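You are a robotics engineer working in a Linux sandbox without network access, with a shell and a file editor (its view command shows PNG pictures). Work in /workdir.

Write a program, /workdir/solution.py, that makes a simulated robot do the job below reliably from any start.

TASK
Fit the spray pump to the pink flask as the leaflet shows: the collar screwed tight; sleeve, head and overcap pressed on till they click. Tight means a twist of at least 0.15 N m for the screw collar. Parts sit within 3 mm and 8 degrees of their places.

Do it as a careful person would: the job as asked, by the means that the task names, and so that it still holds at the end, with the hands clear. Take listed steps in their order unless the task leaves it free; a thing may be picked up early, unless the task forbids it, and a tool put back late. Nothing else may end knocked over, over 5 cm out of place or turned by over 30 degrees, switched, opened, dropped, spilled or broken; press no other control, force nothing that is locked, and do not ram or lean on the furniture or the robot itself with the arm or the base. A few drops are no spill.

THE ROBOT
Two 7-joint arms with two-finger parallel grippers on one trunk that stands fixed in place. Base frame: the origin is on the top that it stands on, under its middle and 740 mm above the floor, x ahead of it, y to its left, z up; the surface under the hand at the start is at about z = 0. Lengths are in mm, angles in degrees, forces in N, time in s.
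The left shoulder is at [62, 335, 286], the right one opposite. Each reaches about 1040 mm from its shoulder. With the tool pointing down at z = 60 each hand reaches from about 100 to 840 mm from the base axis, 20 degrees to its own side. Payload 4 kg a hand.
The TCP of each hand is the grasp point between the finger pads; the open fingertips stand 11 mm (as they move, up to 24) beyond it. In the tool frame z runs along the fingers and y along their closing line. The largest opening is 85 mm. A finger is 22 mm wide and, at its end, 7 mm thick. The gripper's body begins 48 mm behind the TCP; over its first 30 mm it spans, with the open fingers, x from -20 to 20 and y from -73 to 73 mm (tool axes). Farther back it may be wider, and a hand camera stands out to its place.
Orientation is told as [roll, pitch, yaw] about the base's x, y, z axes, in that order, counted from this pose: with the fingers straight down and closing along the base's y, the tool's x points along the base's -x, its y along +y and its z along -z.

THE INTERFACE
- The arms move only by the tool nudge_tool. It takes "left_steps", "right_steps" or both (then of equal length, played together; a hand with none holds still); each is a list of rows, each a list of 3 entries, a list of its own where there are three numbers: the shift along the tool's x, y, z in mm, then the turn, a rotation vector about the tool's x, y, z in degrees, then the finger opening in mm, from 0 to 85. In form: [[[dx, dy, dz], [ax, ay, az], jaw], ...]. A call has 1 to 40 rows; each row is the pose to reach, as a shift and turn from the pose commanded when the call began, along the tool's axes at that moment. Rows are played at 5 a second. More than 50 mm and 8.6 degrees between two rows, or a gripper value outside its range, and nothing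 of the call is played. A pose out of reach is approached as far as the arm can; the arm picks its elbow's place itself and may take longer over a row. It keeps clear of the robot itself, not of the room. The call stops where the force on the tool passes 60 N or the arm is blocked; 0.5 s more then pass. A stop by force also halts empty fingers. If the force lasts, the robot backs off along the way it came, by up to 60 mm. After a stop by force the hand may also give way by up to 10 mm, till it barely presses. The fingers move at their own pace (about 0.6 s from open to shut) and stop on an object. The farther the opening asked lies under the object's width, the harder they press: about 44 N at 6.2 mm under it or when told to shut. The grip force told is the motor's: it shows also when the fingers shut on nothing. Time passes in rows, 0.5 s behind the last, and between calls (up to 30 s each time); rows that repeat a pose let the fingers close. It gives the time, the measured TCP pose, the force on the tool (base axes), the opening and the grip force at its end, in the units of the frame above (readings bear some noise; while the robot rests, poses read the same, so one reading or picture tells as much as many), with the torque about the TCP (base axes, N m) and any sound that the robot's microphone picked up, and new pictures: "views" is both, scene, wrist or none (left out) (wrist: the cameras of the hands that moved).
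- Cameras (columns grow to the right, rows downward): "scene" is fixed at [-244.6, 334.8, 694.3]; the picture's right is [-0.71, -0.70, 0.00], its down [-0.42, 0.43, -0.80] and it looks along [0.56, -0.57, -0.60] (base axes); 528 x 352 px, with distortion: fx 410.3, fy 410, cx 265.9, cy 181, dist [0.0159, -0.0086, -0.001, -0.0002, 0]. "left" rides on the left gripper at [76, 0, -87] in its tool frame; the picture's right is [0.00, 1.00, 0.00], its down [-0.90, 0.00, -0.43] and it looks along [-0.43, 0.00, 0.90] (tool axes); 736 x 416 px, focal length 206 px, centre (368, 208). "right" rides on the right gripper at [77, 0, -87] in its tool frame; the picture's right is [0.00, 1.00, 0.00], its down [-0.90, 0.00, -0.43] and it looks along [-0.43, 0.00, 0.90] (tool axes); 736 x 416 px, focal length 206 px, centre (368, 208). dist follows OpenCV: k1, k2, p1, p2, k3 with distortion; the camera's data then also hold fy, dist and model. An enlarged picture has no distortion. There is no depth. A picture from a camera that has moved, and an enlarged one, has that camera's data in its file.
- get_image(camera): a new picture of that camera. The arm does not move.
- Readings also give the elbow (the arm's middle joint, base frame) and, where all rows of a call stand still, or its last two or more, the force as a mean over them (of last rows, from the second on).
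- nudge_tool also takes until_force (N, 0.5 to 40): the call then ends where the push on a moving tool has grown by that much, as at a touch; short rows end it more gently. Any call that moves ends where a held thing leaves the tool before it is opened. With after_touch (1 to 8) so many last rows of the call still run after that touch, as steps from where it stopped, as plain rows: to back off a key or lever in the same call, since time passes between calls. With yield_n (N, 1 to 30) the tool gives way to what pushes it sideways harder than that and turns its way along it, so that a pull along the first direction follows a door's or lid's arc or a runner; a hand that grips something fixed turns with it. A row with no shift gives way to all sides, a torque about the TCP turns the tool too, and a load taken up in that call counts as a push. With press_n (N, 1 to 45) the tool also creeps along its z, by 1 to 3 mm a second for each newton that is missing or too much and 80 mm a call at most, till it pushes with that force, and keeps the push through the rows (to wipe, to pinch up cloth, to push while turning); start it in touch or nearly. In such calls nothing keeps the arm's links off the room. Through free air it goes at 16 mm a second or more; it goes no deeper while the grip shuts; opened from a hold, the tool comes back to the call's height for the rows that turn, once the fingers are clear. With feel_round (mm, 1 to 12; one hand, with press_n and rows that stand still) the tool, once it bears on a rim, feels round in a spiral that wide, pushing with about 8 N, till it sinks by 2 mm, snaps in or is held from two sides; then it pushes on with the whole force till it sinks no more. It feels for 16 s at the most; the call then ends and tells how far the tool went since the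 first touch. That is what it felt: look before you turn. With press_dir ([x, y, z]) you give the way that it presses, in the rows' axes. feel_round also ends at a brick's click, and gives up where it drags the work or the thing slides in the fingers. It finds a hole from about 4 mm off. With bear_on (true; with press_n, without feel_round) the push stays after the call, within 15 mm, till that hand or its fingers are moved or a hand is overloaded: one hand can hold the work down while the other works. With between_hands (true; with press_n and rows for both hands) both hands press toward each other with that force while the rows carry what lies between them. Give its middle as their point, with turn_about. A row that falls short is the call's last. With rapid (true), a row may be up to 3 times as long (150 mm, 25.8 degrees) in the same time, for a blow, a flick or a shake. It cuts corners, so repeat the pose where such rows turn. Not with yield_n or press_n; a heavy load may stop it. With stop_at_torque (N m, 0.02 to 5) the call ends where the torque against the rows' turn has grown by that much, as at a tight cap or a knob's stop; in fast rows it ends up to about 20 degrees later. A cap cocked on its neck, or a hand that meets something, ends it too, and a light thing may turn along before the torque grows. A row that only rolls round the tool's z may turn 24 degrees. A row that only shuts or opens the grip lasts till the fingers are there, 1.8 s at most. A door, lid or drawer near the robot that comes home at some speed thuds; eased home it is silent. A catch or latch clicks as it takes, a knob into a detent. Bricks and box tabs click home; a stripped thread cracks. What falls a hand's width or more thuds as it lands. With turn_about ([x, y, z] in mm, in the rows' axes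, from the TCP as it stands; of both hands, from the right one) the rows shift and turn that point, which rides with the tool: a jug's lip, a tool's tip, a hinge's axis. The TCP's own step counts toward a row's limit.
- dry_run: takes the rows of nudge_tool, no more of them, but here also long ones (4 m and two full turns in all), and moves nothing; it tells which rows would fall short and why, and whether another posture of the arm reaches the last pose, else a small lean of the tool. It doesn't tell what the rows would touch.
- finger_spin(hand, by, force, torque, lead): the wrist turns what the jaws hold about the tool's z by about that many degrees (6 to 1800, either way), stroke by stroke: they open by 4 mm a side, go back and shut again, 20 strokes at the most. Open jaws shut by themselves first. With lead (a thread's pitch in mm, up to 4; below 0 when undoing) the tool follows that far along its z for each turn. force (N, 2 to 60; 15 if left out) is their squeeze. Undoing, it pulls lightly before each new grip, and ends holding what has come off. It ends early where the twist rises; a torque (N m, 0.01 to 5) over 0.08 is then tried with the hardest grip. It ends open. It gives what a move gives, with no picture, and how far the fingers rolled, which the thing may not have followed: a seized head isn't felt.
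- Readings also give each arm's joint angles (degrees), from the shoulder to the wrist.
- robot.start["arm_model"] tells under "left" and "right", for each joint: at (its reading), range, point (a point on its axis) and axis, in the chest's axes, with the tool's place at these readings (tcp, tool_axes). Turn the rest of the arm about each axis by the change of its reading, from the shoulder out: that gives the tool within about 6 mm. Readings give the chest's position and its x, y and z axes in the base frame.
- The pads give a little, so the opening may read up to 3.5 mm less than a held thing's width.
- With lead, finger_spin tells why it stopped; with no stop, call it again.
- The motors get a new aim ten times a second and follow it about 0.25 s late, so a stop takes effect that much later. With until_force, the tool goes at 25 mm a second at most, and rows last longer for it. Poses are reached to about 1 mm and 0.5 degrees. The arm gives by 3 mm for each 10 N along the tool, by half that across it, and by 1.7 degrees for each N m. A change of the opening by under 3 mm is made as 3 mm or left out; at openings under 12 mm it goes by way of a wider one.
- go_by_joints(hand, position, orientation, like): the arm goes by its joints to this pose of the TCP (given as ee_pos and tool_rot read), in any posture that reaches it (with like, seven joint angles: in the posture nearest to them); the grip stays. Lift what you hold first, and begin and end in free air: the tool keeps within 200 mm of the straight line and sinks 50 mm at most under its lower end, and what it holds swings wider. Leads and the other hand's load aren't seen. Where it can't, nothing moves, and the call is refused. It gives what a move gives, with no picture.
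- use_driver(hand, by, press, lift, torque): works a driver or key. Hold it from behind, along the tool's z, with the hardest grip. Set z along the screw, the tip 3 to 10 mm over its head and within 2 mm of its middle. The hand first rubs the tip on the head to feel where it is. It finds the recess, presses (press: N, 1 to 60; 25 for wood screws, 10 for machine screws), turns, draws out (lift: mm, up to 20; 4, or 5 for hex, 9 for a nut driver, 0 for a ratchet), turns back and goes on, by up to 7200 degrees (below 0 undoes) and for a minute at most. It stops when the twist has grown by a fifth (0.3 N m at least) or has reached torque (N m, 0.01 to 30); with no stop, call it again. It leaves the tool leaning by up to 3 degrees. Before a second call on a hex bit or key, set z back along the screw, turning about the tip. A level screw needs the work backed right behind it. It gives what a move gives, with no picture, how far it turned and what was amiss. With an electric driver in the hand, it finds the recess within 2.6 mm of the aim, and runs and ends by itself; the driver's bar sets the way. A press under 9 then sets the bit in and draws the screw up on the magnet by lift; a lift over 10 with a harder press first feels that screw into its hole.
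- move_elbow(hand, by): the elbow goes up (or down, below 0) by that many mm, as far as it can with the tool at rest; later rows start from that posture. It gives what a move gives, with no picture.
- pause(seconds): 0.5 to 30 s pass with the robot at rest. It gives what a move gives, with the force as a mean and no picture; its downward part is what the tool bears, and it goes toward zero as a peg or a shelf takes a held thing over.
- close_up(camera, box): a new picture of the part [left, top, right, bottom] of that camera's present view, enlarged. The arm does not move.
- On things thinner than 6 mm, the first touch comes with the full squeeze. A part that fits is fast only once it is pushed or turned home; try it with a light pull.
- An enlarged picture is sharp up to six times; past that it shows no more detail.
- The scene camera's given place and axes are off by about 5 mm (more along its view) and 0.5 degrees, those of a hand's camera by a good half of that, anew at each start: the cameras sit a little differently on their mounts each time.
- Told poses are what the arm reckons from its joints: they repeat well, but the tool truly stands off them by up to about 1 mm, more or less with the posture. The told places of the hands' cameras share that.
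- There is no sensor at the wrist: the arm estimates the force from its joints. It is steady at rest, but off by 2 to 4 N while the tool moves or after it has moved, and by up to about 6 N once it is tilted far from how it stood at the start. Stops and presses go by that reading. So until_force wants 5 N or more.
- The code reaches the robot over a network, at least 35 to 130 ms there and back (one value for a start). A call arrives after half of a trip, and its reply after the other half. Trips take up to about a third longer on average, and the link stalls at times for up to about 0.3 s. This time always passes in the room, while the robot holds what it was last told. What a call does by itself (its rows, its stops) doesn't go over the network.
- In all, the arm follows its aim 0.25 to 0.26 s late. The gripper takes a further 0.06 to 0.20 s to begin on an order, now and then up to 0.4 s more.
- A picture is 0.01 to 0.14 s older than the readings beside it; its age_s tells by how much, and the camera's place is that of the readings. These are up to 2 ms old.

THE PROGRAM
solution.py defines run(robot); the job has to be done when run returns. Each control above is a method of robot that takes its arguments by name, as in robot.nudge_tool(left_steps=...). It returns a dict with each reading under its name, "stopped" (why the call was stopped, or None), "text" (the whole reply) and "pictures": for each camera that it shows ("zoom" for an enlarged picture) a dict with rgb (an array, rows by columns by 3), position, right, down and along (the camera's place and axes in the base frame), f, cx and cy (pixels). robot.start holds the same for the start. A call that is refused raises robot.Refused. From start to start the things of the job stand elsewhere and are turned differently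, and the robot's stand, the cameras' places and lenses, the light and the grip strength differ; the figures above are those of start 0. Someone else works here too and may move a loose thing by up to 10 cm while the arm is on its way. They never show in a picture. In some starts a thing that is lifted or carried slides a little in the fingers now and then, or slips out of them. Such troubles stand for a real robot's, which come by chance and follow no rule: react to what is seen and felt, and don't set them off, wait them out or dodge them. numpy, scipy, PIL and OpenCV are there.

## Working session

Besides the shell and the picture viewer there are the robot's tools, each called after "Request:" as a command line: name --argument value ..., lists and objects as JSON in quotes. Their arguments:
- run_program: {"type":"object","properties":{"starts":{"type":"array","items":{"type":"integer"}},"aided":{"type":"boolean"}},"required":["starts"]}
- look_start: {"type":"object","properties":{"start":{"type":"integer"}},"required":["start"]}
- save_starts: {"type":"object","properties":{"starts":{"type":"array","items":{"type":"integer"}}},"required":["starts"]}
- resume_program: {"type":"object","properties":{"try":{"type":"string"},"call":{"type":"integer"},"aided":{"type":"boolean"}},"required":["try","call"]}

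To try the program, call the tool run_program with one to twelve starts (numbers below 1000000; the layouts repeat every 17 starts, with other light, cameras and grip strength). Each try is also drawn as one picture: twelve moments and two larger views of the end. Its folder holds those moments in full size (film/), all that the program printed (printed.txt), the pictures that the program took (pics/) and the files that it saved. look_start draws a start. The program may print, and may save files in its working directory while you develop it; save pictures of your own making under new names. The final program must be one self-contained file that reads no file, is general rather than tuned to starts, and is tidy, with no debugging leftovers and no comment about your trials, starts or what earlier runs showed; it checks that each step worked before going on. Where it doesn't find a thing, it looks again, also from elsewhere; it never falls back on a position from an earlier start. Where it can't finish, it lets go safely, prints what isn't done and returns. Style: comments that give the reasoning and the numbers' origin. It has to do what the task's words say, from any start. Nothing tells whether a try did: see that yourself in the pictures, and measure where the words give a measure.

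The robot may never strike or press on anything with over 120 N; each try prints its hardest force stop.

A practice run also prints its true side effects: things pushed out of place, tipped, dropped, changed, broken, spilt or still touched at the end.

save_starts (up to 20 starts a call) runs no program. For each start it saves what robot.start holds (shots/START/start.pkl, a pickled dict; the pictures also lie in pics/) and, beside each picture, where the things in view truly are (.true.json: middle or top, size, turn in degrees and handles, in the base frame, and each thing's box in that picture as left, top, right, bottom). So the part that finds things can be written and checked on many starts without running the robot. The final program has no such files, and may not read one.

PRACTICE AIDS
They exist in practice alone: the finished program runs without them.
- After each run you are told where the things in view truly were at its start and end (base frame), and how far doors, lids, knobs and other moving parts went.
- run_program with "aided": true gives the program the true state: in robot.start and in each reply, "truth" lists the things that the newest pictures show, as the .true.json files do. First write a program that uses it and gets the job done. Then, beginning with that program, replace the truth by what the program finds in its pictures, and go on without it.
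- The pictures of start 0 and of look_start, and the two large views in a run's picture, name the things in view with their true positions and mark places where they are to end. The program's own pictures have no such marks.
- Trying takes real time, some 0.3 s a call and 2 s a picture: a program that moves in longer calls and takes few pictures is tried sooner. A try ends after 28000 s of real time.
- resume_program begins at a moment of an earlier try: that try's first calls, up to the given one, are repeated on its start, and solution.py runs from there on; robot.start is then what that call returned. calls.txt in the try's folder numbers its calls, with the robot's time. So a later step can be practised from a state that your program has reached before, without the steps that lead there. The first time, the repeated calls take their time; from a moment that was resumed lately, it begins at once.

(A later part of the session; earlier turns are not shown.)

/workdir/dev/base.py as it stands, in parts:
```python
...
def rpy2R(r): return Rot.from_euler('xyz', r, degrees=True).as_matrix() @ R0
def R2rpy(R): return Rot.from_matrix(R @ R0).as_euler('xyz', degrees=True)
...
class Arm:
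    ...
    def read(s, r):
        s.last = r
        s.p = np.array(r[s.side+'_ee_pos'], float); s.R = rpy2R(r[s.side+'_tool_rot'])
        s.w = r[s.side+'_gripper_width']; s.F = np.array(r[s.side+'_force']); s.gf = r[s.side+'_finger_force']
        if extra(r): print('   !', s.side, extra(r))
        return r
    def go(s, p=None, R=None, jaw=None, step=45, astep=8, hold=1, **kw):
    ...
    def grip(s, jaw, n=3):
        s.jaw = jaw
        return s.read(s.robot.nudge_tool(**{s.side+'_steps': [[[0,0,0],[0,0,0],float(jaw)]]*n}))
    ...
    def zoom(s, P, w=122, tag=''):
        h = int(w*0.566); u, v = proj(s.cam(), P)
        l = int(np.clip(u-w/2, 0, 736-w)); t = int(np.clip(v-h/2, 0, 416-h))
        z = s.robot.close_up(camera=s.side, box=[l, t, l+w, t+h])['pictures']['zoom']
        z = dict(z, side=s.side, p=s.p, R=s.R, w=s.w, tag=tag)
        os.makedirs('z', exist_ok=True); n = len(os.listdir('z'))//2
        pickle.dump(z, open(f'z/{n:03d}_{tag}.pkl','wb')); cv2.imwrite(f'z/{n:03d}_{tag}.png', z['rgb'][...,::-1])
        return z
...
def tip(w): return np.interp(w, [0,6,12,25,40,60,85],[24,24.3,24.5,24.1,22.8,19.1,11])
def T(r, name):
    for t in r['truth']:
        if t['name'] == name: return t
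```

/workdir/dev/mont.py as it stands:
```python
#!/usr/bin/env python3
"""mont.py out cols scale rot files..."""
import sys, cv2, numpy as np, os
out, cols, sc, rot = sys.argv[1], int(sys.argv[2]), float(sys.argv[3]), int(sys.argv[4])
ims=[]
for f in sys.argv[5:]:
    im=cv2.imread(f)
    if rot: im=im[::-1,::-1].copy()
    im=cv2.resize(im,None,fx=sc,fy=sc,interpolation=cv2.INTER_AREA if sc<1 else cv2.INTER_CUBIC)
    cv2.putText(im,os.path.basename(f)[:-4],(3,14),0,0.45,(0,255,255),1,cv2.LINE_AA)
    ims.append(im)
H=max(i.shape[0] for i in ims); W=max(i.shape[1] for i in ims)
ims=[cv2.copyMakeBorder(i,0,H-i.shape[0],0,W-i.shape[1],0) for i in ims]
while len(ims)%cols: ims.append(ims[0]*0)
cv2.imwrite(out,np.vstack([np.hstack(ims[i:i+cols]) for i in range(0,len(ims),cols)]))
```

```bash
cd /workdir; cat runs/007_start0/printed.txt | cut -c1-260; dev/mont.py pics/m.png 5 0.43 1 runs/007_start0/z/*.png
```

```text
neck seal grip [237.6 129.4  30.9] 21.4 17.0
  lifted 21.4 17.1
  over [ 300.6 -100.2  151. ] 21.4 {'name': 'neck seal', 'centre': [301.0, -100.0, 125.0], 'size': [22.0, 22.0, 10.0], 'yaw': -3.0, 'tilt': 0, 'foot_top_z': [120.0, 130.0]}
   ! left stopped in row 15 (left hand): the force on the tool changed by as much as was asked; the commanded pose now lies on the row's line, as far along as the tool got
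  touch [ 300.  -100.3  136.9] [-0.6  0.6  0. ]
  done {'name': 'neck seal', 'centre': [300.0, -100.0, 111.0], 'size': [22.0, 22.0, 10.0], 'yaw': -3.0, 'tilt': 1, 'foot_top_z': [106.0, 116.0]}
pump body grip [302.8 201.  120.3] 20.7 25.1
  lifted 20.7 24.6
  over [299.8 -99.6 232.5] 20.7 {'name': 'pump body', 'centre': [300.0, -100.0, 166.0], 'size': [21.0, 20.0, 92.0], 'yaw': -37.0, 'tilt': 0, 'foot_top_z': [120.0, 212.0]}
  touch [ 299.8 -100.8  147.2] [0.5 1.  6.6]
  touch [ 300.  -100.6  134.2] [-0.6  0.1 10. ]
  done {'name': 'pump body', 'centre': [301.0, -100.0, 68.0], 'size': [21.0, 20.0, 92.0], 'yaw': -37.0, 'tilt': 1, 'foot_top_z': [22.0, 114.0]}
pump spring grip [ 330.4 -210.1   34.7] 6.2 42.4
  lifted 6.2 42.3
   ! right right hand out of reach, approached as far as the arm can: row 2 (row 2: joint 6, 7 at its end (1 is at the shoulder); short by 8.0 mm and 1.0 degrees)
   ! right right hand out of reach, approached as far as the arm can: row 1 (row 1: joint 6, 7 at its end (1 is at the shoulder); short by 25.0 mm and 3.0 degrees)
   ! right right hand out of reach, approached as far as the arm can: row 1 (row 1: joint 6, 7 at its end (1 is at the shoulder); short by 22.0 mm and 2.0 degrees)
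  over [ 310.8 -148.2  171.5] 6.2 {'name': 'pump spring', 'centre': [310.0, -147.0, 146.0], 'size': [6.0, 6.0, 18.0], 'yaw': -78.0, 'tilt': 1, 'foot_top_z': [137.0, 155.0]}
   ! right right hand out of reach, approached as far as the arm can: row 5 (row 5: joint 6, 7 at its end (1 is at the shoulder); short by 3.0 mm and 0.0 degrees)
   ! right right hand out of reach, approached as far as the arm can: row 5 (row 5: joint 6, 7 at its end (1 is at the shoulder); short by 3.0 mm and 0.0 degrees)
  touch [ 307.7 -143.8  165.2] [0.  0.5 3.1]
   ! right heard: thud
   ! right right hand out of reach, approached as far as the arm can: row 2 (row 2: joint 6, 7 at its end (1 is at the shoulder); short by 20.0 mm and 0.0 degrees)
  done {'name': 'pump spring', 'centre': [441.0, -48.0, 3.0], 'size': [6.0, 6.0, 18.0], 'yaw': -49.0, 'tilt': 90, 'foot_top_z': [-1.0, 8.0]}
   ! right right hand out of reach, approached as far as the arm can: row 1 (row 1: joint 6, 7 at its end (1 is at the shoulder); short by 9.0 mm and 0.0 degrees)
pump piston grip [320.   63.9  59.2] 3.9 39.4
  lifted 3.9 39.7
  over [ 300.  -100.7  164.7] 3.9 {'name': 'pump piston', 'centre': [301.0, -100.0, 135.0], 'size': [7.0, 7.0, 28.0], 'yaw': -36.0, 'tilt': 0, 'foot_top_z': [121.0, 149.0]}
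   ! left stopped in row 14 (left hand): the force on the tool changed by as much as was asked; the commanded pose now lies on the row's line, as far along as the tool got
  touch [ 300.4 -100.7  150.1] [-1.2 -2.2  0.2]
  done {'name': 'pump piston', 'centre': [301.0, -100.0, 121.0], 'size': [7.0, 7.0, 28.0], 'yaw': -36.0, 'tilt': 1, 'foot_top_z': [107.0, 135.0]}
```

View /workdir/pics/m.png

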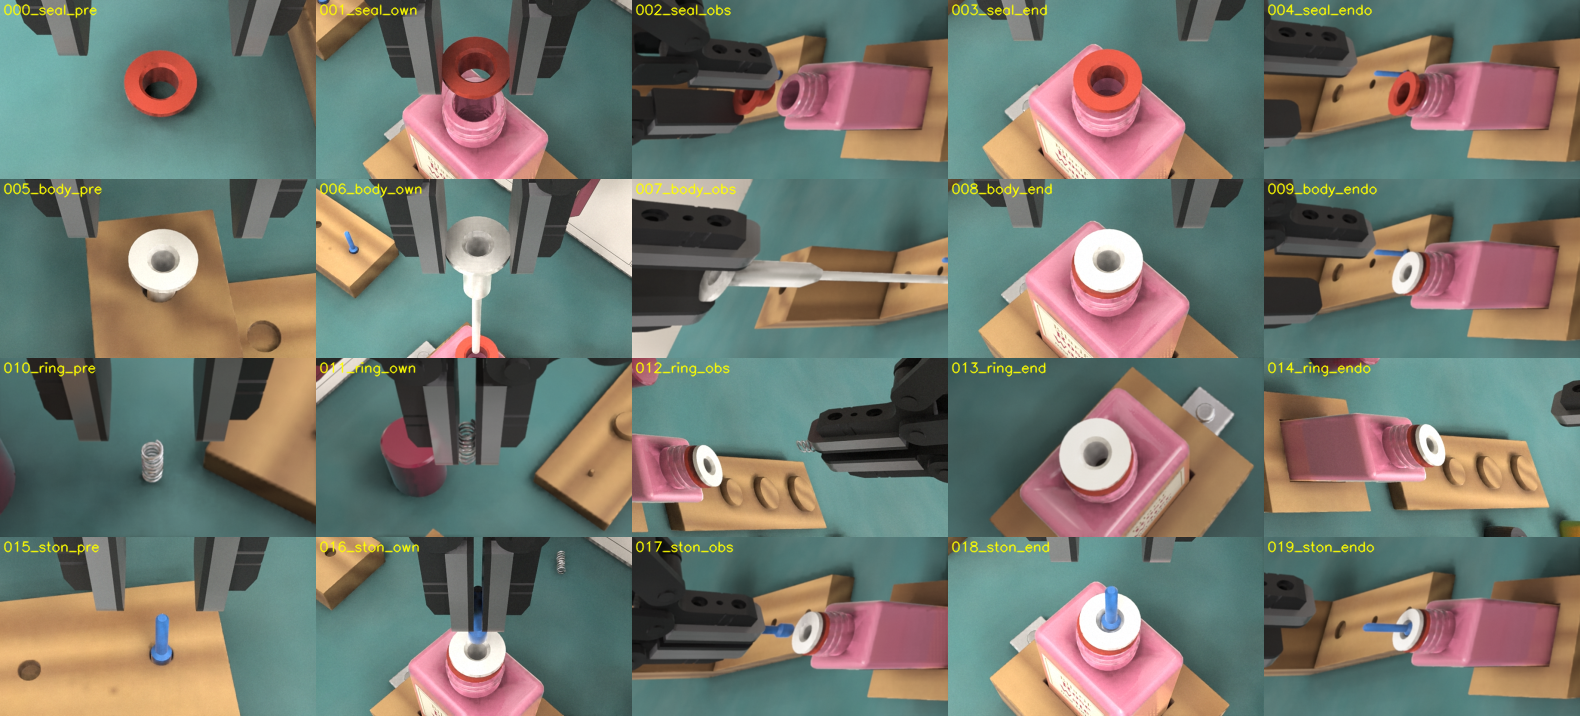

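```bash
cd /workdir; cat > dev/x1.py <<'E'
def run(robot):
    L, R = Arm(robot,'left'), Arm(robot,'right')
    TT = {t['name']:t for t in robot.start['truth']}
    F = np.array([300.,-100,108])
    def park(A):
        A.go([A.p[0],A.p[1],max(A.p[2],230)])
        if A is L: A.go([F[0]+60,F[1]+290,230], rpy2R([-25,0,0]), hold=2)
        else: A.go([F[0]+0,F[1]-270,200], rpy2R([0,-25,100]), hold=2)
    def st(r, *names): return [(n[-6:], T(r,n)['centre'][:2], T(r,n)['foot_top_z'], T(r,n)['tilt']) for n in names if T(r,n)]
    def pick(A, name, dia, ztip, yaw, up=150):
        c = np.array(TT[name]['centre']); Rm = rpy2R([0,0,yaw])
        A.go([A.p[0],A.p[1],max(A.p[2],200)])
        A.go([c[0],c[1],200], Rm, jaw=dia+14)
        A.go([c[0],c[1],ztip+tip(dia)+30], Rm, hold=2)
        A.go([c[0],c[1],ztip+tip(dia)], Rm, step=10, hold=2)
        A.go([c[0],c[1],ztip+tip(dia)], Rm, hold=2)
        A.grip(max(0,dia-6), 4); print(name, 'grip', A.p, A.w, A.gf)
        A.go(A.p+[0,0,up], Rm, step=20)
    def over(A, O, name, z, yaw):
        Rm = rpy2R([0,0,yaw])
        A.go([A.p[0],A.p[1],max(A.p[2],z+20)]); A.go([F[0],F[1],z+20], Rm, step=30)
        A.go([F[0],F[1],z], Rm, hold=2); r = A.go([F[0],F[1],z], Rm, hold=2)
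        A.zoom(A.p-[0,0,35], w=150, tag=name[-4:]+'_own'); O.zoom(A.p-[0,0,40], tag=name[-4:]+'_obs')
    def profile(A, z0, z1, dz=1.0, fmax=40):
        A.go([F[0],F[1],z0+tip(A.w)], step=5, hold=2); A.go([F[0],F[1],z0+tip(A.w)], hold=2); out=[]
        for z in np.arange(z0,z1,-dz):
            A.read(robot.nudge_tool(**{A.side+'_steps':[[[0,0,dz],[0,0,0],A.jaw]]}))
            out.append(f'{A.p[2]-tip(A.w):.1f}:{A.F[2]:.0f}')
            if A.F[2]>fmax: break
        print('  prof', ' '.join(out), A.p, A.F)
    def done(A, O, name, *more):
        if A.gf>5 and A.w>2: A.grip(A.w+12)
        r = A.go(A.p+[0,0,40], step=20, views='wrist'); print('  done', st(r,name,*more))
        A.zoom(F+[0,0,10], w=122, tag=name[-4:]+'_end'); O.zoom(F+[0,0,10], tag=name[-4:]+'_endo')
    park(R)
    pick(L, 'neck seal', 22, 7.5, 90)
    over(L, R, 'neck seal', 108+12+7+24.2, 45)
    profile(L, 118, 107, fmax=25)
    done(L, R, 'neck seal'); L.grip(0); profile(L, 116, 95); done(L, R, 'neck seal')
    pick(L, 'pump body', 20.5, 97, 0, up=110)
    over(L, R, 'pump body', 110+10+88+24.3, 45)
    profile(L, 135, 108, dz=1.5, fmax=20)
    done(L, R, 'pump body', 'neck seal'); L.grip(0); profile(L, 118, 95); done(L, R, 'pump body')
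    park(L)
    pick(R, 'pump spring', 6, 10, 100)
    over(R, L, 'pump spring', 112+10+10+24.3, 120)
    profile(R, 124, 113, fmax=8)
    done(R, L, 'pump spring')
    park(R)
    pick(L, 'pump piston', 4, 35, 0)
    over(L, R, 'pump piston', 112+10+19+24.2, 45)
    profile(L, 133, 113, fmax=12)
    done(L, R, 'pump piston', 'pump spring')
    park(L)
    pick(R, 'screw collar', 27, 6, 90)
    over(R, L, 'screw collar', 140+6+24, 120)
    profile(R, 130, 100, fmax=10)
    done(R, L, 'screw collar', 'pump piston')
E
cat dev/base.py dev/x1.py > solution.py
```

```text
(no output)
```

Request:
run_program --starts '[0]' --aided true

```text
start 0: the program ran to its end; ended at 242 s after 243 calls; force stops 0; side effects: none; picture: runs/008_start0/film.png
truly, at the start (base frame, mm): neck seal middle [237.0, 129.0, 5.0], turned 41.0 degrees; pump body middle [302.0, 201.0, 54.0], turned -82.0 degrees; pump spring middle [330.0, -210.0, 9.0], turned -87.0 degrees; pump piston middle [320.0, 64.0, 30.0], turned -82.0 degrees; screw collar middle [236.0, -340.0, 13.0], turned -33.0 degrees; collar sleeve middle [236.0, -462.0, 11.0], turned -110.0 degrees; spray head middle [201.0, 32.0, 7.0], turned -144.0 degrees; spray overcap middle [382.0, -177.0, 21.0], turned 67.0 degrees; leaflet middle [569.0, -53.0, 133.0], turned -88.0 degrees; square spray flask middle [300.0, -100.0, 58.0], turned -90.0 degrees; closure holder middle [290.0, -320.0, 9.0], turned -90.0 degrees; pump holder middle [311.0, 134.0, 41.0], turned -82.0 degrees
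truly, at the end (base frame, mm): neck seal middle [237.0, 132.0, 8.0], turned 75.0 degrees; pump body middle [298.0, -101.0, 64.0], turned -35.0 degrees; pump piston middle [298.0, -101.0, 115.0], turned -64.0 degrees; screw collar middle [236.0, -340.0, 13.0], turned -33.0 degrees; collar sleeve middle [236.0, -462.0, 11.0], turned -110.0 degrees; spray head middle [201.0, 32.0, 7.0], turned -144.0 degrees; spray overcap middle [382.0, -177.0, 21.0], turned 67.0 degrees; square spray flask middle [300.0, -100.0, 58.0], turned -90.0 degrees; pump holder middle [311.0, 134.0, 41.0], turned -82.0 degrees; closure holder middle [290.0, -320.0, 9.0], turned -90.0 degrees; leaflet middle [569.0, -53.0, 133.0], turned -88.0 degrees
1 112.1:1 111.1:0 109.8:0 109.0:0 108.2:2 108.2:4 [ 300.  -100.7  132.6] [ 0.5 -2.   3.7]
  done [('k seal', [237.0, 132.0], [-6.0, 22.0], 60)]
  prof 114.5:1 114.4:1 113.3:1 112.2:0 110.9:0 109.8:0 108.8:1 108.4:2 108.3:4 108.3:6 108.3:8 108.3:9 108.3:11 108.3:13 108.1:15 108.0:17 108.1:19 108.1:20 108.1:22 108.0:24 108.0:25 [ 300.  -100.6  132. ] [-4.7  5.7 25.4]
  done [('k seal', [237.0, 132.0], [-6.0, 22.0], 60)]
pump body grip [302.  201.3 121.5] 20.7 33.6
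  prof 134.0:1 131.7:1 130.6:1 129.5:1 128.3:1 126.2:1 125.0:1 123.3:-0 121.6:0 120.4:0 119.3:0 116.7:0 115.8:1 114.4:1 112.5:1 111.0:-0 110.0:-1 107.8:-2 [ 300.  -100.2  132. ] [-0.3 -0.9 -1.5]
  done [('p body', [301.0, -99.0], [18.0, 110.0], 0), ('k seal', [237.0, 132.0], [-6.0, 22.0], 60)]
  prof 116.6:1 115.5:1 114.1:1 113.0:1 112.3:0 112.1:0 111.0:-0 110.3:1 110.2:2 110.2:4 110.2:6 110.2:8 110.2:10 110.1:12 110.1:14 110.1:16 110.1:18 110.1:20 110.1:21 110.1:23 110.1:25 110.0:27 110.0:29 [ 300.1 -100.7  134. ] [-3.9  7.8 29. ]
  done [('p body', [301.0, -100.0], [18.0, 110.0], 0)]
pump spring grip [ 330.7 -210.3   35.2] 6.2 42.0
  prof 122.5:2 121.6:3 120.6:3 119.4:3 118.4:4 117.7:3 116.8:2 115.6:3 114.4:3 113.5:2 112.4:1 [ 299.7 -100.6  136.7] [-1.1 -0.2  1.4]
  done [('spring', [299.0, -100.0], [84.0, 102.0], 0)]
pump piston grip [321.   64.3  58.4] 3.9 38.9
  prof 131.8:1 130.5:0 129.5:0 129.5:0 128.5:0 127.2:1 126.1:1 125.4:1 125.1:3 124.4:3 123.3:3 123.3:5 123.0:6 121.7:6 121.5:6 121.5:8 120.3:9 119.6:10 119.3:12 119.2:12 [ 300.  -100.8  143.4] [-0.3  2.4 12.3]
  done [('piston', [300.0, -101.0], [101.0, 129.0], 1)]
   ! right right hand out of reach, approached as far as the arm can: row 3 (row 3: joint 4 at its end (1 is at the shoulder); short by 34.0 mm and 0.0 degrees)
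   ! right right hand out of reach, approached as far as the arm can: row 1 (row 1: joint 4 at its end (1 is at the shoulder); short by 8.0 mm and 0.0 degrees)
   ! right right hand out of reach, approached as far as the arm can: row 1 (row 1: joint 4 at its end (1 is at the shoulder); short by 31.0 mm and 0.0 degrees)
screw collar grip [ 238.2 -340.1  125.4] 20.7 0.1
  prof 128.8:3 127.7:2 126.5:3 125.6:2 124.4:1 124.5:1 123.6:2 121.9:2 121.0:1 119.7:1 118.7:2 117.7:2 116.5:4 115.7:4 115.8:4 114.6:3 113.0:5 111.9:5 110.9:3 109.7:3 108.5:3 107.9:4 107.8:6 107.6:9 107.6:9 107.5:11 [ 300.6 -100.   131.7] [-1.7  1.6 11.2]
  done [('collar', [236.0, -340.0], [0.0, 25.0], 0), ('piston', [298.0, -101.0], [101.0, 129.0], 1)]
```

```bash
cd /workdir; tail -3 runs/008_start0/calls.txt; dev/mont.py pics/m.png 4 0.5 1 runs/008_start0/z/*.png
```

```text
241 241.8 s nudge_tool
242 241.9 s close_up
243 242.0 s close_up
```

View /workdir/pics/m.png

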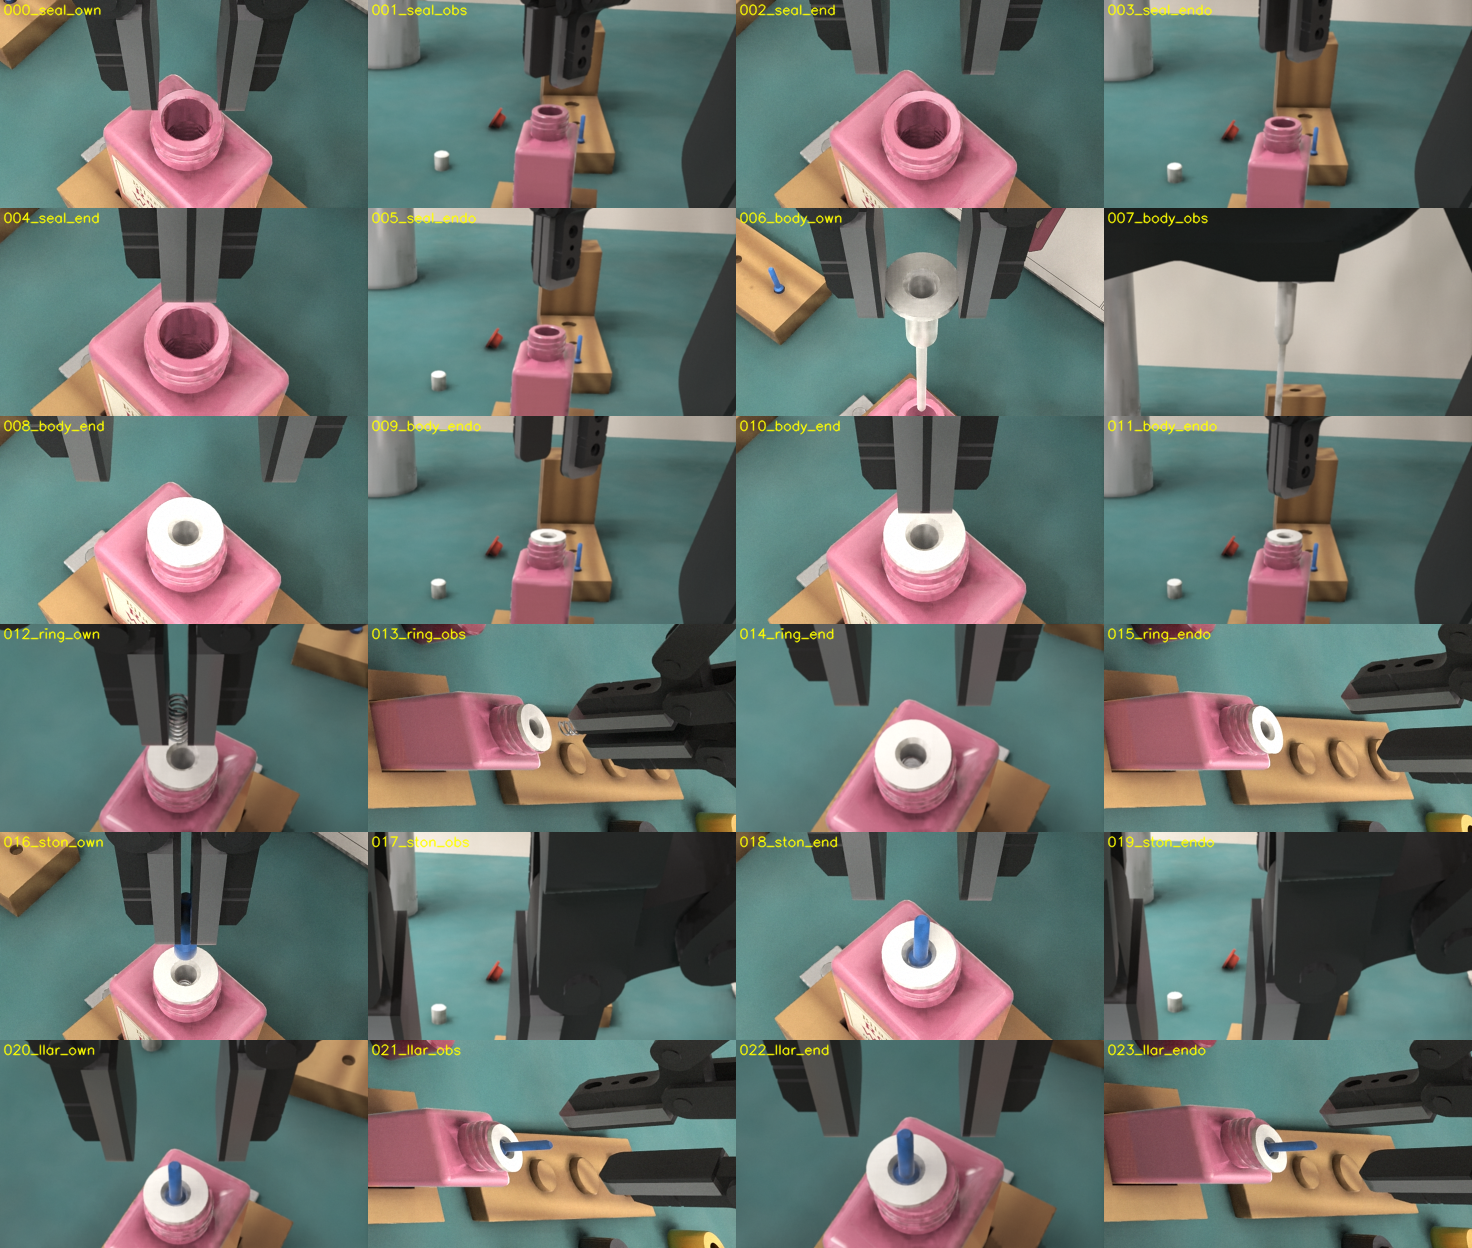

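```bash
cd /workdir; head -5 runs/008_start0/printed.txt | cut -c1-300; python3 -c "
import cv2,numpy as np
a=cv2.imread('runs/007_start0/z/001_seal_own.png')[::-1,::-1]; b=cv2.imread('runs/007_start0/z/007_body_obs.png'); c=cv2.imread('runs/008_start0/z/004_seal_end.png')[::-1,::-1]; d=cv2.imread('runs/008_start0/z/011_body_endo.png')[::-1,::-1]
g=lambda i:(255*(i/255.)**0.6).astype('uint8')
cv2.imwrite('pics/m.png',np.vstack([np.hstack([g(a),g(b)]),np.hstack([g(c),g(d)])]))"
```

```text
neck seal grip [237.2 128.3  32.1] 16.0 0.0
  prof 116.6:0 115.3:1 115.4:1 114.5:1 113.2:1 112.1:1 111.1:0 109.8:0 109.0:0 108.2:2 108.2:4 [ 300.  -100.7  132.6] [ 0.5 -2.   3.7]
  done [('k seal', [237.0, 132.0], [-6.0, 22.0], 60)]
  prof 114.5:1 114.4:1 113.3:1 112.2:0 110.9:0 109.8:0 108.8:1 108.4:2 108.3:4 108.3:6 108.3:8 108.3:9 108.3:11 108.3:13 108.1:15 108.0:17 108.1:19 108.1:20 108.1:22 108.0:24 108.0:25 [ 300.  -100.6  132. ] [-4.7  5.7 25.4]
  done [('k seal', [237.0, 132.0], [-6.0, 22.0], 60)]
```

View /workdir/pics/m.png

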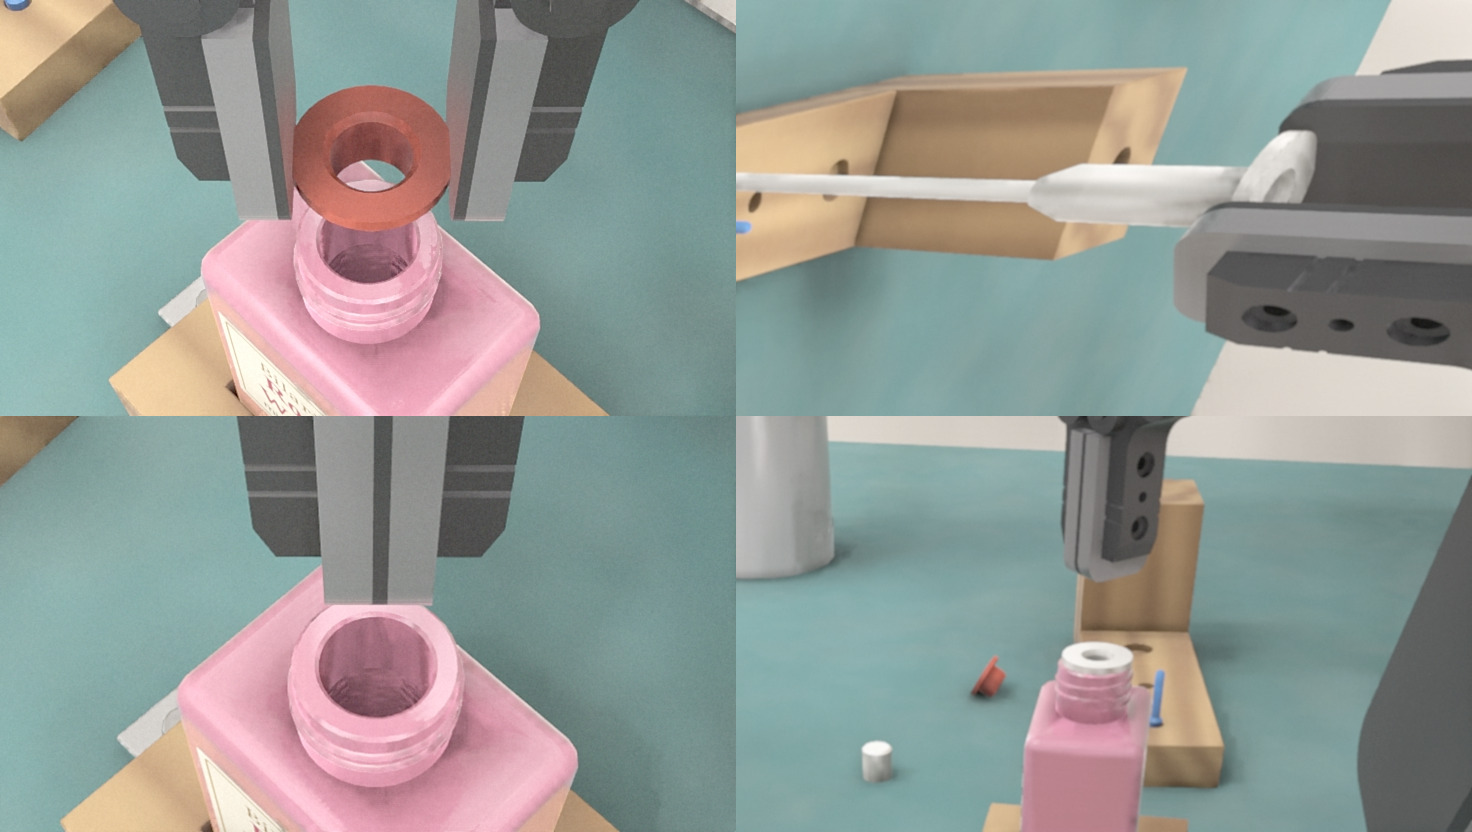

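```bash
cd /workdir
cat >> dev/base.py <<'E'
def spin_to(A, p, yaw, **kw):
    """top-down move that keeps the wrist roll out of its dead zone"""
    S = np.array([60, 330 if A.side=='left' else -330])
    az = lambda q: np.degrees(np.arctan2(q[1]-S[1], q[0]-S[0]))
    y0 = R2rpy(A.R)[2]; r0 = (y0-az(A.p)) % 360; r1 = (yaw-az(p)) % 360
    j7 = A.last[A.side+'_joint angles'][6]
    tot = r1-r0+az(p)-az(A.p); p0 = A.p.copy(); n = max(1, int(abs(tot)//120)+1)
    for i in range(1, n+1):
        r = A.go(p0+(np.array(p)-p0)*i/n, rpy2R([0,0,y0+tot*i/n]), **kw)
    return r
E
cat > dev/x1.py <<'E'
def run(robot):
    L, R = Arm(robot,'left'), Arm(robot,'right')
    TT = {t['name']:t for t in robot.start['truth']}
    F = np.array([350.,0,108])
    def park(A):
        A.go([A.p[0],A.p[1],max(A.p[2],230)]); sg = 1 if A is L else -1
        spin_to(A, [F[0]+40,F[1]+sg*260,200], 0, jaw=85); A.go(R=rpy2R([-25*sg,0,0]), hold=2)
    def st(r, *names): return [(n[-6:], T(r,n)['centre'][:2], T(r,n)['foot_top_z'], T(r,n)['tilt'], T(r,n)['yaw']) for n in names if T(r,n)]
    def pick(A, name, dia, ztip, yaw, up=150, sq=4):
        c = np.array(TT[name]['centre']); Rm = rpy2R([0,0,yaw])
        A.go([A.p[0],A.p[1],max(A.p[2],200)], rpy2R([0,0,R2rpy(A.R)[2]]))
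        spin_to(A, [c[0],c[1],200], yaw, jaw=dia+14)
        A.go([c[0],c[1],ztip+tip(dia)+30], Rm, hold=2); A.zoom([c[0],c[1],TT[name]['foot_top_z'][1]-5], tag=name[-4:]+'_pre')
        A.go([c[0],c[1],ztip+tip(dia)], Rm, step=10, hold=2)
        A.go([c[0],c[1],ztip+tip(dia)], Rm, hold=2)
        A.grip(max(0,dia-sq), 4); print(name, 'grip', A.p, A.w, A.gf)
        A.go(A.p+[0,0,up], Rm, step=20)
    def over(A, O, name, z, yaw):
        Rm = rpy2R([0,0,yaw]); sg = 1 if A is L else -1
        A.go([A.p[0],A.p[1],max(A.p[2],z+20)]); spin_to(A, [F[0]-20,F[1]-sg*70,330], yaw if name!='x' else 0)
        O.zoom(A.p-[0,0,40 if name!='pump body' else 65], tag=name[-4:]+'_side')
        A.go([F[0],F[1],z+20], Rm, step=30)
        A.go([F[0],F[1],z], Rm, hold=2); r = A.go([F[0],F[1],z], Rm, hold=2)
        A.zoom(A.p-[0,0,35], w=150, tag=name[-4:]+'_own'); O.zoom(A.p-[0,0,40], tag=name[-4:]+'_obs')
    def profile(A, z0, z1, dz=1.5, fmax=40):
        A.go([F[0],F[1],z0+tip(A.w)], step=5, hold=2); A.go([F[0],F[1],z0+tip(A.w)], hold=2); out=[]
        for z in np.arange(z0,z1,-dz):
            A.read(robot.nudge_tool(**{A.side+'_steps':[[[0,0,dz],[0,0,0],A.jaw]]}))
            out.append(f'{A.p[2]-tip(A.w):.1f}:{A.F[2]:.0f}')
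            if A.F[2]>fmax: break
        print('  prof', ' '.join(out), A.p, A.F)
    def press(A, z0, n):
        A.go([F[0],F[1],z0+tip(A.w)], step=5, hold=2)
        A.read(robot.nudge_tool(**{A.side+'_steps':[[[0,0,0],[0,0,0],A.jaw]]*8}, press_n=n)); print('  press', A.p[2]-tip(A.w), A.p, A.F)
    def done(A, O, name, *more, pic=True):
        if A.gf>5 and A.w>2: A.grip(A.w+12)
        r = A.go(A.p+[0,0,40], step=20, views='wrist'); print('  done', st(r,name,*more))
        if pic: A.zoom(F+[0,0,10], w=122, tag=name[-4:]+'_end'); O.zoom(F+[0,0,10], tag=name[-4:]+'_endo')
    park(R)
    for yaw,z in ((0,150),(100,150),(200,150),(270,150),(140,220),(30,220)):
        spin_to(L, [F[0],F[1],z], yaw, hold=3); L.zoom(F, tag='neck')
    R.zoom(F, tag='necko')
    pick(L, 'neck seal', 22, 5, 90)
    over(L, R, 'neck seal', 108+12+5+24.2, 45)
    profile(L, 116, 106, fmax=12)
    done(L, R, 'neck seal', pic=False); L.grip(0); profile(L, 117, 95); done(L, R, 'neck seal')
    pick(L, 'pump body', 20.5, 96, 90, up=110)
    over(L, R, 'pump body', 110+10+88+24.3, 45)
    profile(L, 135, 108, dz=2, fmax=15)
    done(L, R, 'pump body', 'neck seal', pic=False); L.grip(0); profile(L, 118, 95); done(L, R, 'pump body')
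    park(L)
    pick(R, 'pump spring', 6, 10, -90)
    over(R, L, 'pump spring', 112+10+10+24.3, -45)
    profile(R, 124, 113, fmax=8)
    done(R, L, 'pump spring')
    park(R)
    pick(L, 'pump piston', 4, 35, 90)
    over(L, R, 'pump piston', 112+10+19+24.2, 45)
    profile(L, 133, 113, fmax=25)
    done(L, R, 'pump piston', 'pump spring')
    park(L)
    pick(R, 'screw collar', 27, 6, -90)
    over(R, L, 'screw collar', 140+6+24, -45)
    profile(R, 132, 100, fmax=10)
    done(R, L, 'screw collar', 'pump piston')
    for k in range(1): R.go(hold=1)
E
cat dev/base.py dev/x1.py > solution.py
```

```text
(no output)
```

Request:
run_program --starts '[10]' --aided true

```text
start 10: the program ran to its end; ended at 262 s after 240 calls; force stops 0; side effects: none; picture: runs/009_start10/film.png
truly, at the start (base frame, mm): neck seal middle [320.0, 74.0, 5.0], turned 131.0 degrees; pump body middle [317.0, 301.0, 54.0], turned -90.0 degrees; pump spring middle [287.0, -141.0, 9.0], turned 36.0 degrees; pump piston middle [318.0, 162.0, 30.0], turned -90.0 degrees; screw collar middle [322.0, -66.0, 13.0], turned -99.0 degrees; collar sleeve middle [418.0, 17.0, 11.0], turned -93.0 degrees; spray head middle [325.0, -259.0, 7.0], turned -173.0 degrees; spray overcap middle [345.0, -388.0, 21.0], turned -139.0 degrees; square spray flask middle [350.0, 0.0, 58.0], turned -90.0 degrees; leaflet middle [623.0, -72.0, 133.0], turned -87.0 degrees; closure holder middle [363.0, -217.0, 9.0], turned -93.0 degrees; pump holder middle [317.0, 232.0, 41.0], turned -90.0 degrees
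truly, at the end (base frame, mm): neck seal middle [350.0, -1.0, 105.0], turned 87.0 degrees; pump body middle [351.0, 0.0, 66.0], turned -137.0 degrees; pump spring middle [294.0, 7.0, 3.0], turned -118.0 degrees; pump piston middle [351.0, -1.0, 110.0], turned -134.0 degrees; screw collar middle [322.0, -66.0, 13.0], turned -99.0 degrees; collar sleeve middle [418.0, 17.0, 11.0], turned -93.0 degrees; spray head middle [325.0, -259.0, 7.0], turned -173.0 degrees; spray overcap middle [345.0, -388.0, 21.0], turned -139.0 degrees; pump holder middle [317.0, 232.0, 41.0], turned -90.0 degrees; square spray flask middle [350.0, 0.0, 58.0], turned -90.0 degrees; closure holder middle [363.0, -217.0, 9.0], turned -93.0 degrees; leaflet middle [623.0, -72.0, 133.0], turned -87.0 degrees
and 0.0 degrees)
  prof 221.9:1 219.7:1 218.7:1 217.3:1 215.8:0 214.6:0 213.6:1 211.3:2 [323.4 -23.  235.6] [1.2 0.6 2.1]
   ! right heard: thud
  done [('spring', [294.0, 7.0], [-1.0, 8.0], 90, -118.0)]
pump piston grip [318.9 162.4  59.2] 4.0 34.6
  prof 131.6:2 129.3:3 128.2:2 127.7:4 126.2:4 125.7:6 124.1:5 123.3:7 121.9:7 120.5:8 118.9:8 117.8:9 116.7:7 115.2:7 [351.   -0.8 139.4] [-2.  -0.2  7.2]
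  done [('piston', [351.0, -1.0], [96.0, 124.0], 0, -134.0), ('spring', [294.0, 7.0], [-1.0, 8.0], 90, -118.0)]
   ! right right hand out of reach, approached as far as the arm can: row 4 (row 4: joint 1 at its end (1 is at the shoulder); short by 12.0 mm and 0.0 degrees)
   ! right right hand out of reach, approached as far as the arm can: row 2 (row 2: joint 1 at its end (1 is at the shoulder); short by 9.0 mm and 0.0 degrees)
   ! right right hand out of reach, approached as far as the arm can: row 1 (row 1: joint 1 at its end (1 is at the shoulder); short by 28.0 mm and 1.0 degrees)
screw collar grip [323.7 -67.8  58.3] 22.8 0.2
   ! right right hand out of reach, approached as far as the arm can: row 2 (row 2: joint 1 at its end (1 is at the shoulder); short by 9.0 mm and 2.0 degrees)
   ! right right hand out of reach, approached as far as the arm can: row 1 (row 1: joint 1 at its end (1 is at the shoulder); short by 11.0 mm and 5.0 degrees)
   ! right right hand out of reach, approached as far as the arm can: row 1 (row 1: joint 1 at its end (1 is at the shoulder); short by 18.0 mm and 7.0 degrees)
   ! right right hand out of reach, approached as far as the arm can: row 1 (row 1: joint 1 at its end (1 is at the shoulder); short by 17.0 mm and 7.0 degrees)
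   ! right right hand out of reach, approached as far as the arm can: row 2 (row 2: joint 1 at its end (1 is at the shoulder); short by 6.0 mm and 0.0 degrees)
   ! right right hand out of reach, approached as far as the arm can: row 1 (row 1: joint 1 at its end (1 is at the shoulder); short by 38.0 mm and 0.0 degrees)
   ! right right hand out of reach, approached as far as the arm can: row 1 (row 1: joint 1 at its end (1 is at the shoulder); short by 3.0 mm and 1.0 degrees)
  prof 205.8:0 204.5:1 202.7:0 201.6:1 200.7:1 199.4:1 197.7:1 198.0:1 196.7:2 195.5:3 193.3:2 192.3:2 190.8:2 189.6:1 187.0:0 186.4:1 185.2:1 184.2:1 182.7:1 180.7:2 179.6:2 178.2:1 [339.6 -23.9 202.4] [0.2 0.1 1.2]
  done [('collar', [322.0, -66.0], [0.0, 25.0], 0, -99.0), ('piston', [351.0, -1.0], [96.0, 124.0], 0, -134.0)]
```

```bash
cd /workdir; head -12 runs/009_start10/printed.txt | cut -c1-330; tail -1 runs/009_start10/calls.txt; dev/mont.py pics/m.png 5 0.43 1 runs/009_start10/z/*{side,end,endo,own}.png
```

```text
neck seal grip [319.2  74.   29.5] 21.6 18.5
  prof 114.2:2 113.1:1 112.3:5 112.2:7 111.2:7 110.3:7 109.3:9 [350.7  -0.5 133.5] [-1.2  1.3  9.2]
  done [('k seal', [350.0, 0.0], [104.0, 114.0], 0, 87.0)]
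  prof 115.8:2 114.4:2 113.9:5 113.8:8 113.7:10 113.1:10 111.2:10 110.2:12 110.1:14 110.1:18 110.1:19 110.1:24 110.1:26 110.0:30 110.0:32 [350.6  -0.9 134. ] [-4.8  6.1 31.7]
  done [('k seal', [350.0, -1.0], [100.0, 110.0], 0, 87.0)]
pump body grip [317.1 300.8 120.3] 20.0 18.9
  prof 133.3:2 131.5:2 129.3:2 127.3:2 125.1:2 123.0:1 121.4:-0 119.5:2 117.1:2 115.3:1 112.6:2 111.8:1 110.0:2 109.8:4 [350.2  -0.  134.1] [-1.1  0.2  4.4]
  done [('p body', [350.0, 0.0], [20.0, 112.0], 0, -137.0), ('k seal', [350.0, 0.0], [100.0, 110.0], 0, 87.0)]
  prof 116.7:2 115.2:2 113.9:2 112.1:3 112.1:5 112.0:9 111.9:11 111.9:14 111.8:16 111.8:18 111.8:23 111.8:25 111.7:29 111.7:31 111.7:34 111.7:37 [351.   -0.7 135.7] [-6.8  7.3 36.7]
  done [('p body', [351.0, 0.0], [20.0, 112.0], 0, -137.0)]
pump spring grip [ 286.4 -140.7   34. ] 6.4 37.0
   ! right right hand out of reach, approached as far as the arm can: row 4 (row 4: joint 1 at its end (1 is at the shoulder); short by 33.0 mm and 6.0 degrees)
240 262.2 s nudge_tool
```

View /workdir/pics/m.png

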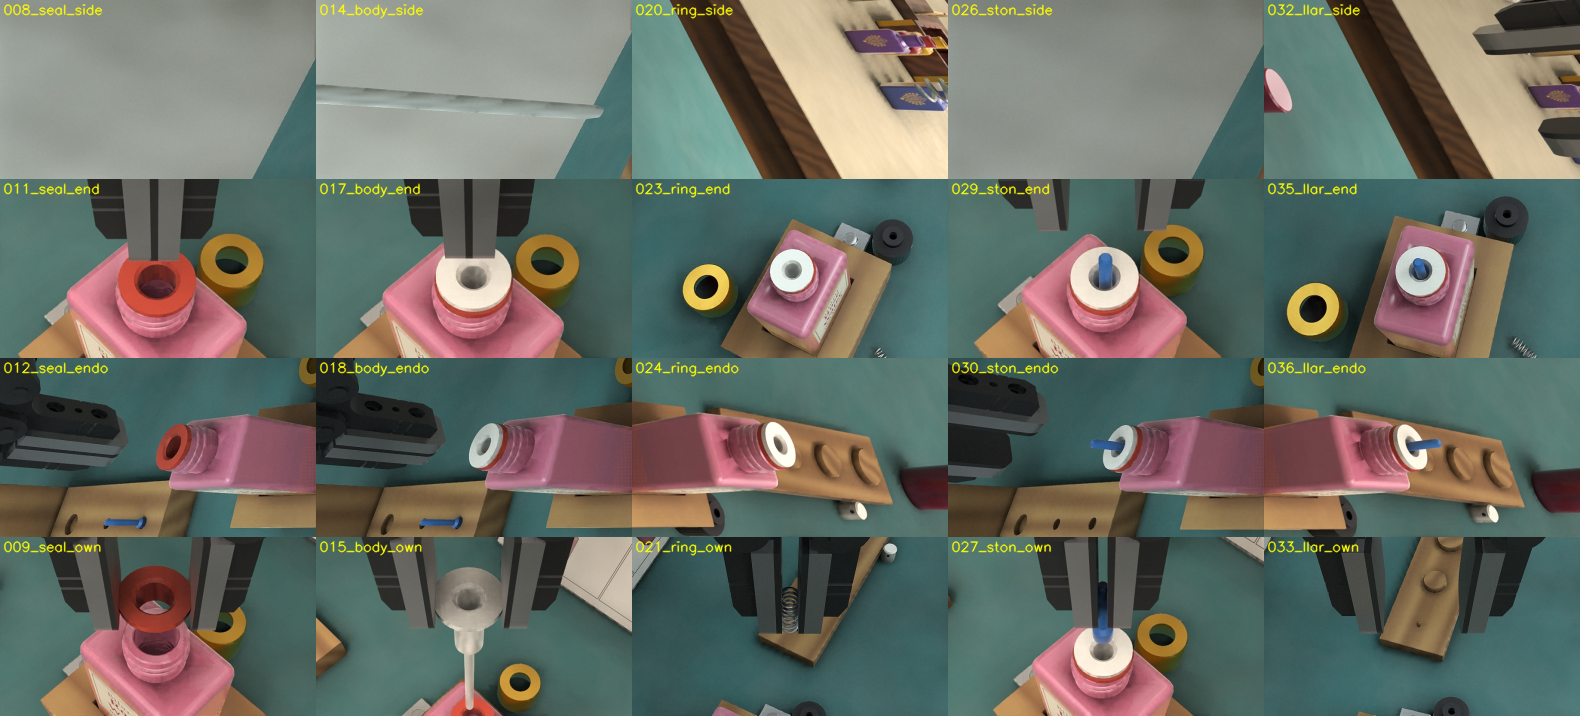

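```bash
cd /workdir
cat > dev/x1.py <<'E'
def run(robot):
    L, R = Arm(robot,'left'), Arm(robot,'right')
    def J(A, t=''): print(t, A.p.round(), R2rpy(A.R).round(), np.round(A.last[A.side+'_joint angles']), np.round(A.last[A.side+'_elbow']))
    J(R)
    spin_to(R, [390,-260,200], 0); J(R)
    R.go(R=rpy2R([25,0,0])); J(R)
    R.go(R=rpy2R([0,0,0])); J(R)
    spin_to(R, [287,-141,200], -90); J(R)
    R.go([287,-141,40]); J(R)
    R.go([287,-141,190]); J(R)
    spin_to(R, [330,70,330], -45); J(R)
    R.go([350,0,170]); J(R)
    R.read(robot.move_elbow(hand='right', by=200)); J(R,'elbow')
    r = R.read(robot.go_by_joints(hand='right', position=[350,0,250], orientation=[0,0,-45], like=[48,15,0,90,0,75,90])); J(R,'joints'); print(r['time'])
    R.go([350,0,170]); J(R)
    R.go([350,0,250]); J(R)
    R.go([250,-300,250], rpy2R([0,0,-90])); J(R)
    R.go([400,-400,250], rpy2R([0,0,-90])); J(R)
    R.go([350,0,250], rpy2R([0,0,-90])); J(R)
    r = R.read(robot.go_by_joints(hand='right', position=[300,-400,250], orientation=[0,0,60], like=[-16,15,0,90,0,75,-100])); J(R,'joints'); print(r['time'])
    r = R.read(robot.go_by_joints(hand='right', position=[350,-60,250], orientation=[80,0,0], like=[0,15,0,90,90,75,-100])); J(R,'joints'); print(r['time'])
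E
cat dev/base.py dev/x1.py > solution.py
```

```text
(no output)
```

Request:
run_program --starts '[10]'

```text
start 10: the program crashed; ended at 15 s after 10 calls; force stops 0; side effects: none; picture: runs/010_start10/film.png
truly, at the start (base frame, mm): neck seal middle [320.0, 74.0, 5.0], turned 131.0 degrees; pump body middle [317.0, 301.0, 54.0], turned -90.0 degrees; pump spring middle [287.0, -141.0, 9.0], turned 36.0 degrees; pump piston middle [318.0, 162.0, 30.0], turned -90.0 degrees; screw collar middle [322.0, -66.0, 13.0], turned -99.0 degrees; collar sleeve middle [418.0, 17.0, 11.0], turned -93.0 degrees; spray head middle [325.0, -259.0, 7.0], turned -173.0 degrees; spray overcap middle [345.0, -388.0, 21.0], turned -139.0 degrees; square spray flask middle [350.0, 0.0, 58.0], turned -90.0 degrees; leaflet middle [623.0, -72.0, 133.0], turned -87.0 degrees; closure holder middle [363.0, -217.0, 9.0], turned -93.0 degrees; pump holder middle [317.0, 232.0, 41.0], turned -90.0 degrees
truly, at the end (base frame, mm): neck seal middle [320.0, 74.0, 5.0], turned 131.0 degrees; pump body middle [317.0, 301.0, 54.0], turned -90.0 degrees; pump spring middle [287.0, -141.0, 9.0], turned 36.0 degrees; pump piston middle [318.0, 162.0, 30.0], turned -90.0 degrees; screw collar middle [322.0, -66.0, 13.0], turned -99.0 degrees; collar sleeve middle [418.0, 17.0, 11.0], turned -93.0 degrees; spray head middle [325.0, -259.0, 7.0], turned -173.0 degrees; spray overcap middle [345.0, -388.0, 21.0], turned -139.0 degrees; square spray flask middle [350.0, 0.0, 58.0], turned -90.0 degrees; closure holder middle [363.0, -217.0, 9.0], turned -93.0 degrees; leaflet middle [623.0, -72.0, 133.0], turned -87.0 degrees; pump holder middle [317.0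, 232.0, 41.0], turned -90.0 degrees
 [ 360. -288.  383.] [0. 0. 0.] [112. -29.  66.  96.  27.  96. 135.] [ 144. -514.  655.]
 [ 389. -260.  200.] [0. 0. 0.] [132. -37.  93. 117.  40.  67. 124.] [ 233. -506.  627.]
 [ 390. -260.  201.] [25.  0. -0.] [113. -53.  83. 120.  37.  59. 135.] [ 199. -634.  542.]
 [ 390. -260.  200.] [-0.  0.  0.] [132. -36.  94. 116.  40.  67. 124.] [ 232. -502.  630.]
 [ 287. -141.  199.] [  0.  -0. -90.] [160. -12. 114. 123.  14.  52.  36.] [ 140. -344.  699.]
 [ 287. -140.   40.] [  0.  -0. -90.] [176. -46. 120. 136.  70.  42. -20.] [ 360. -339.  581.]
 [ 287. -141.  190.] [  0.  -0. -90.] [154. -33.  88. 124.  39.  63.   4.] [ 268. -421.  640.]
   ! right right hand out of reach, approached as far as the arm can: row 4 (row 4: joint 1 at its end (1 is at the shoulder); short by 31.0 mm and 5.0 degrees)
 [311. -26. 267.] [  0.   0. -65.] [176. -37.  93.  99.  38.  80.  26.] [ 310. -338.  624.]
   ! right right hand out of reach, approached as far as the arm can: row 1 (row 1: joint 1 at its end (1 is at the shoulder); short by 25.0 mm and 1.0 degrees)
 [316. -25. 257.] [  0.   1. -66.] [176. -37.  95. 100.  38.  78.  27.] [ 309. -337.  625.]
   ! right right hand out of reach, approached as far as the arm can: row 1
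elbow [316. -25. 257.] [  0.   1. -66.] [175. -37.  95. 101.  38.  78.  27.] [ 309. -338.  625.]
Traceback (most recent call last):
  File "solution.py", line 73, in run
    r = R.read(robot.go_by_joints(hand='right', position=[350,0,250], orientation=[0,0,-45], like=[48,15,0,90,0,75,90])); J(R,'joints'); print(r['time'])
               ~~~~~~~~~~~~~~~~~~^^^^^^^^^^^^^^^^^^^^^^^^^^^^^^^^^^^^^^^^^^^^^^^^^^^^^^^^^^^^^^^^^^^^^^^^^^^^^^^^^^^^^^
Refused: it found no way there; nothing moved
```

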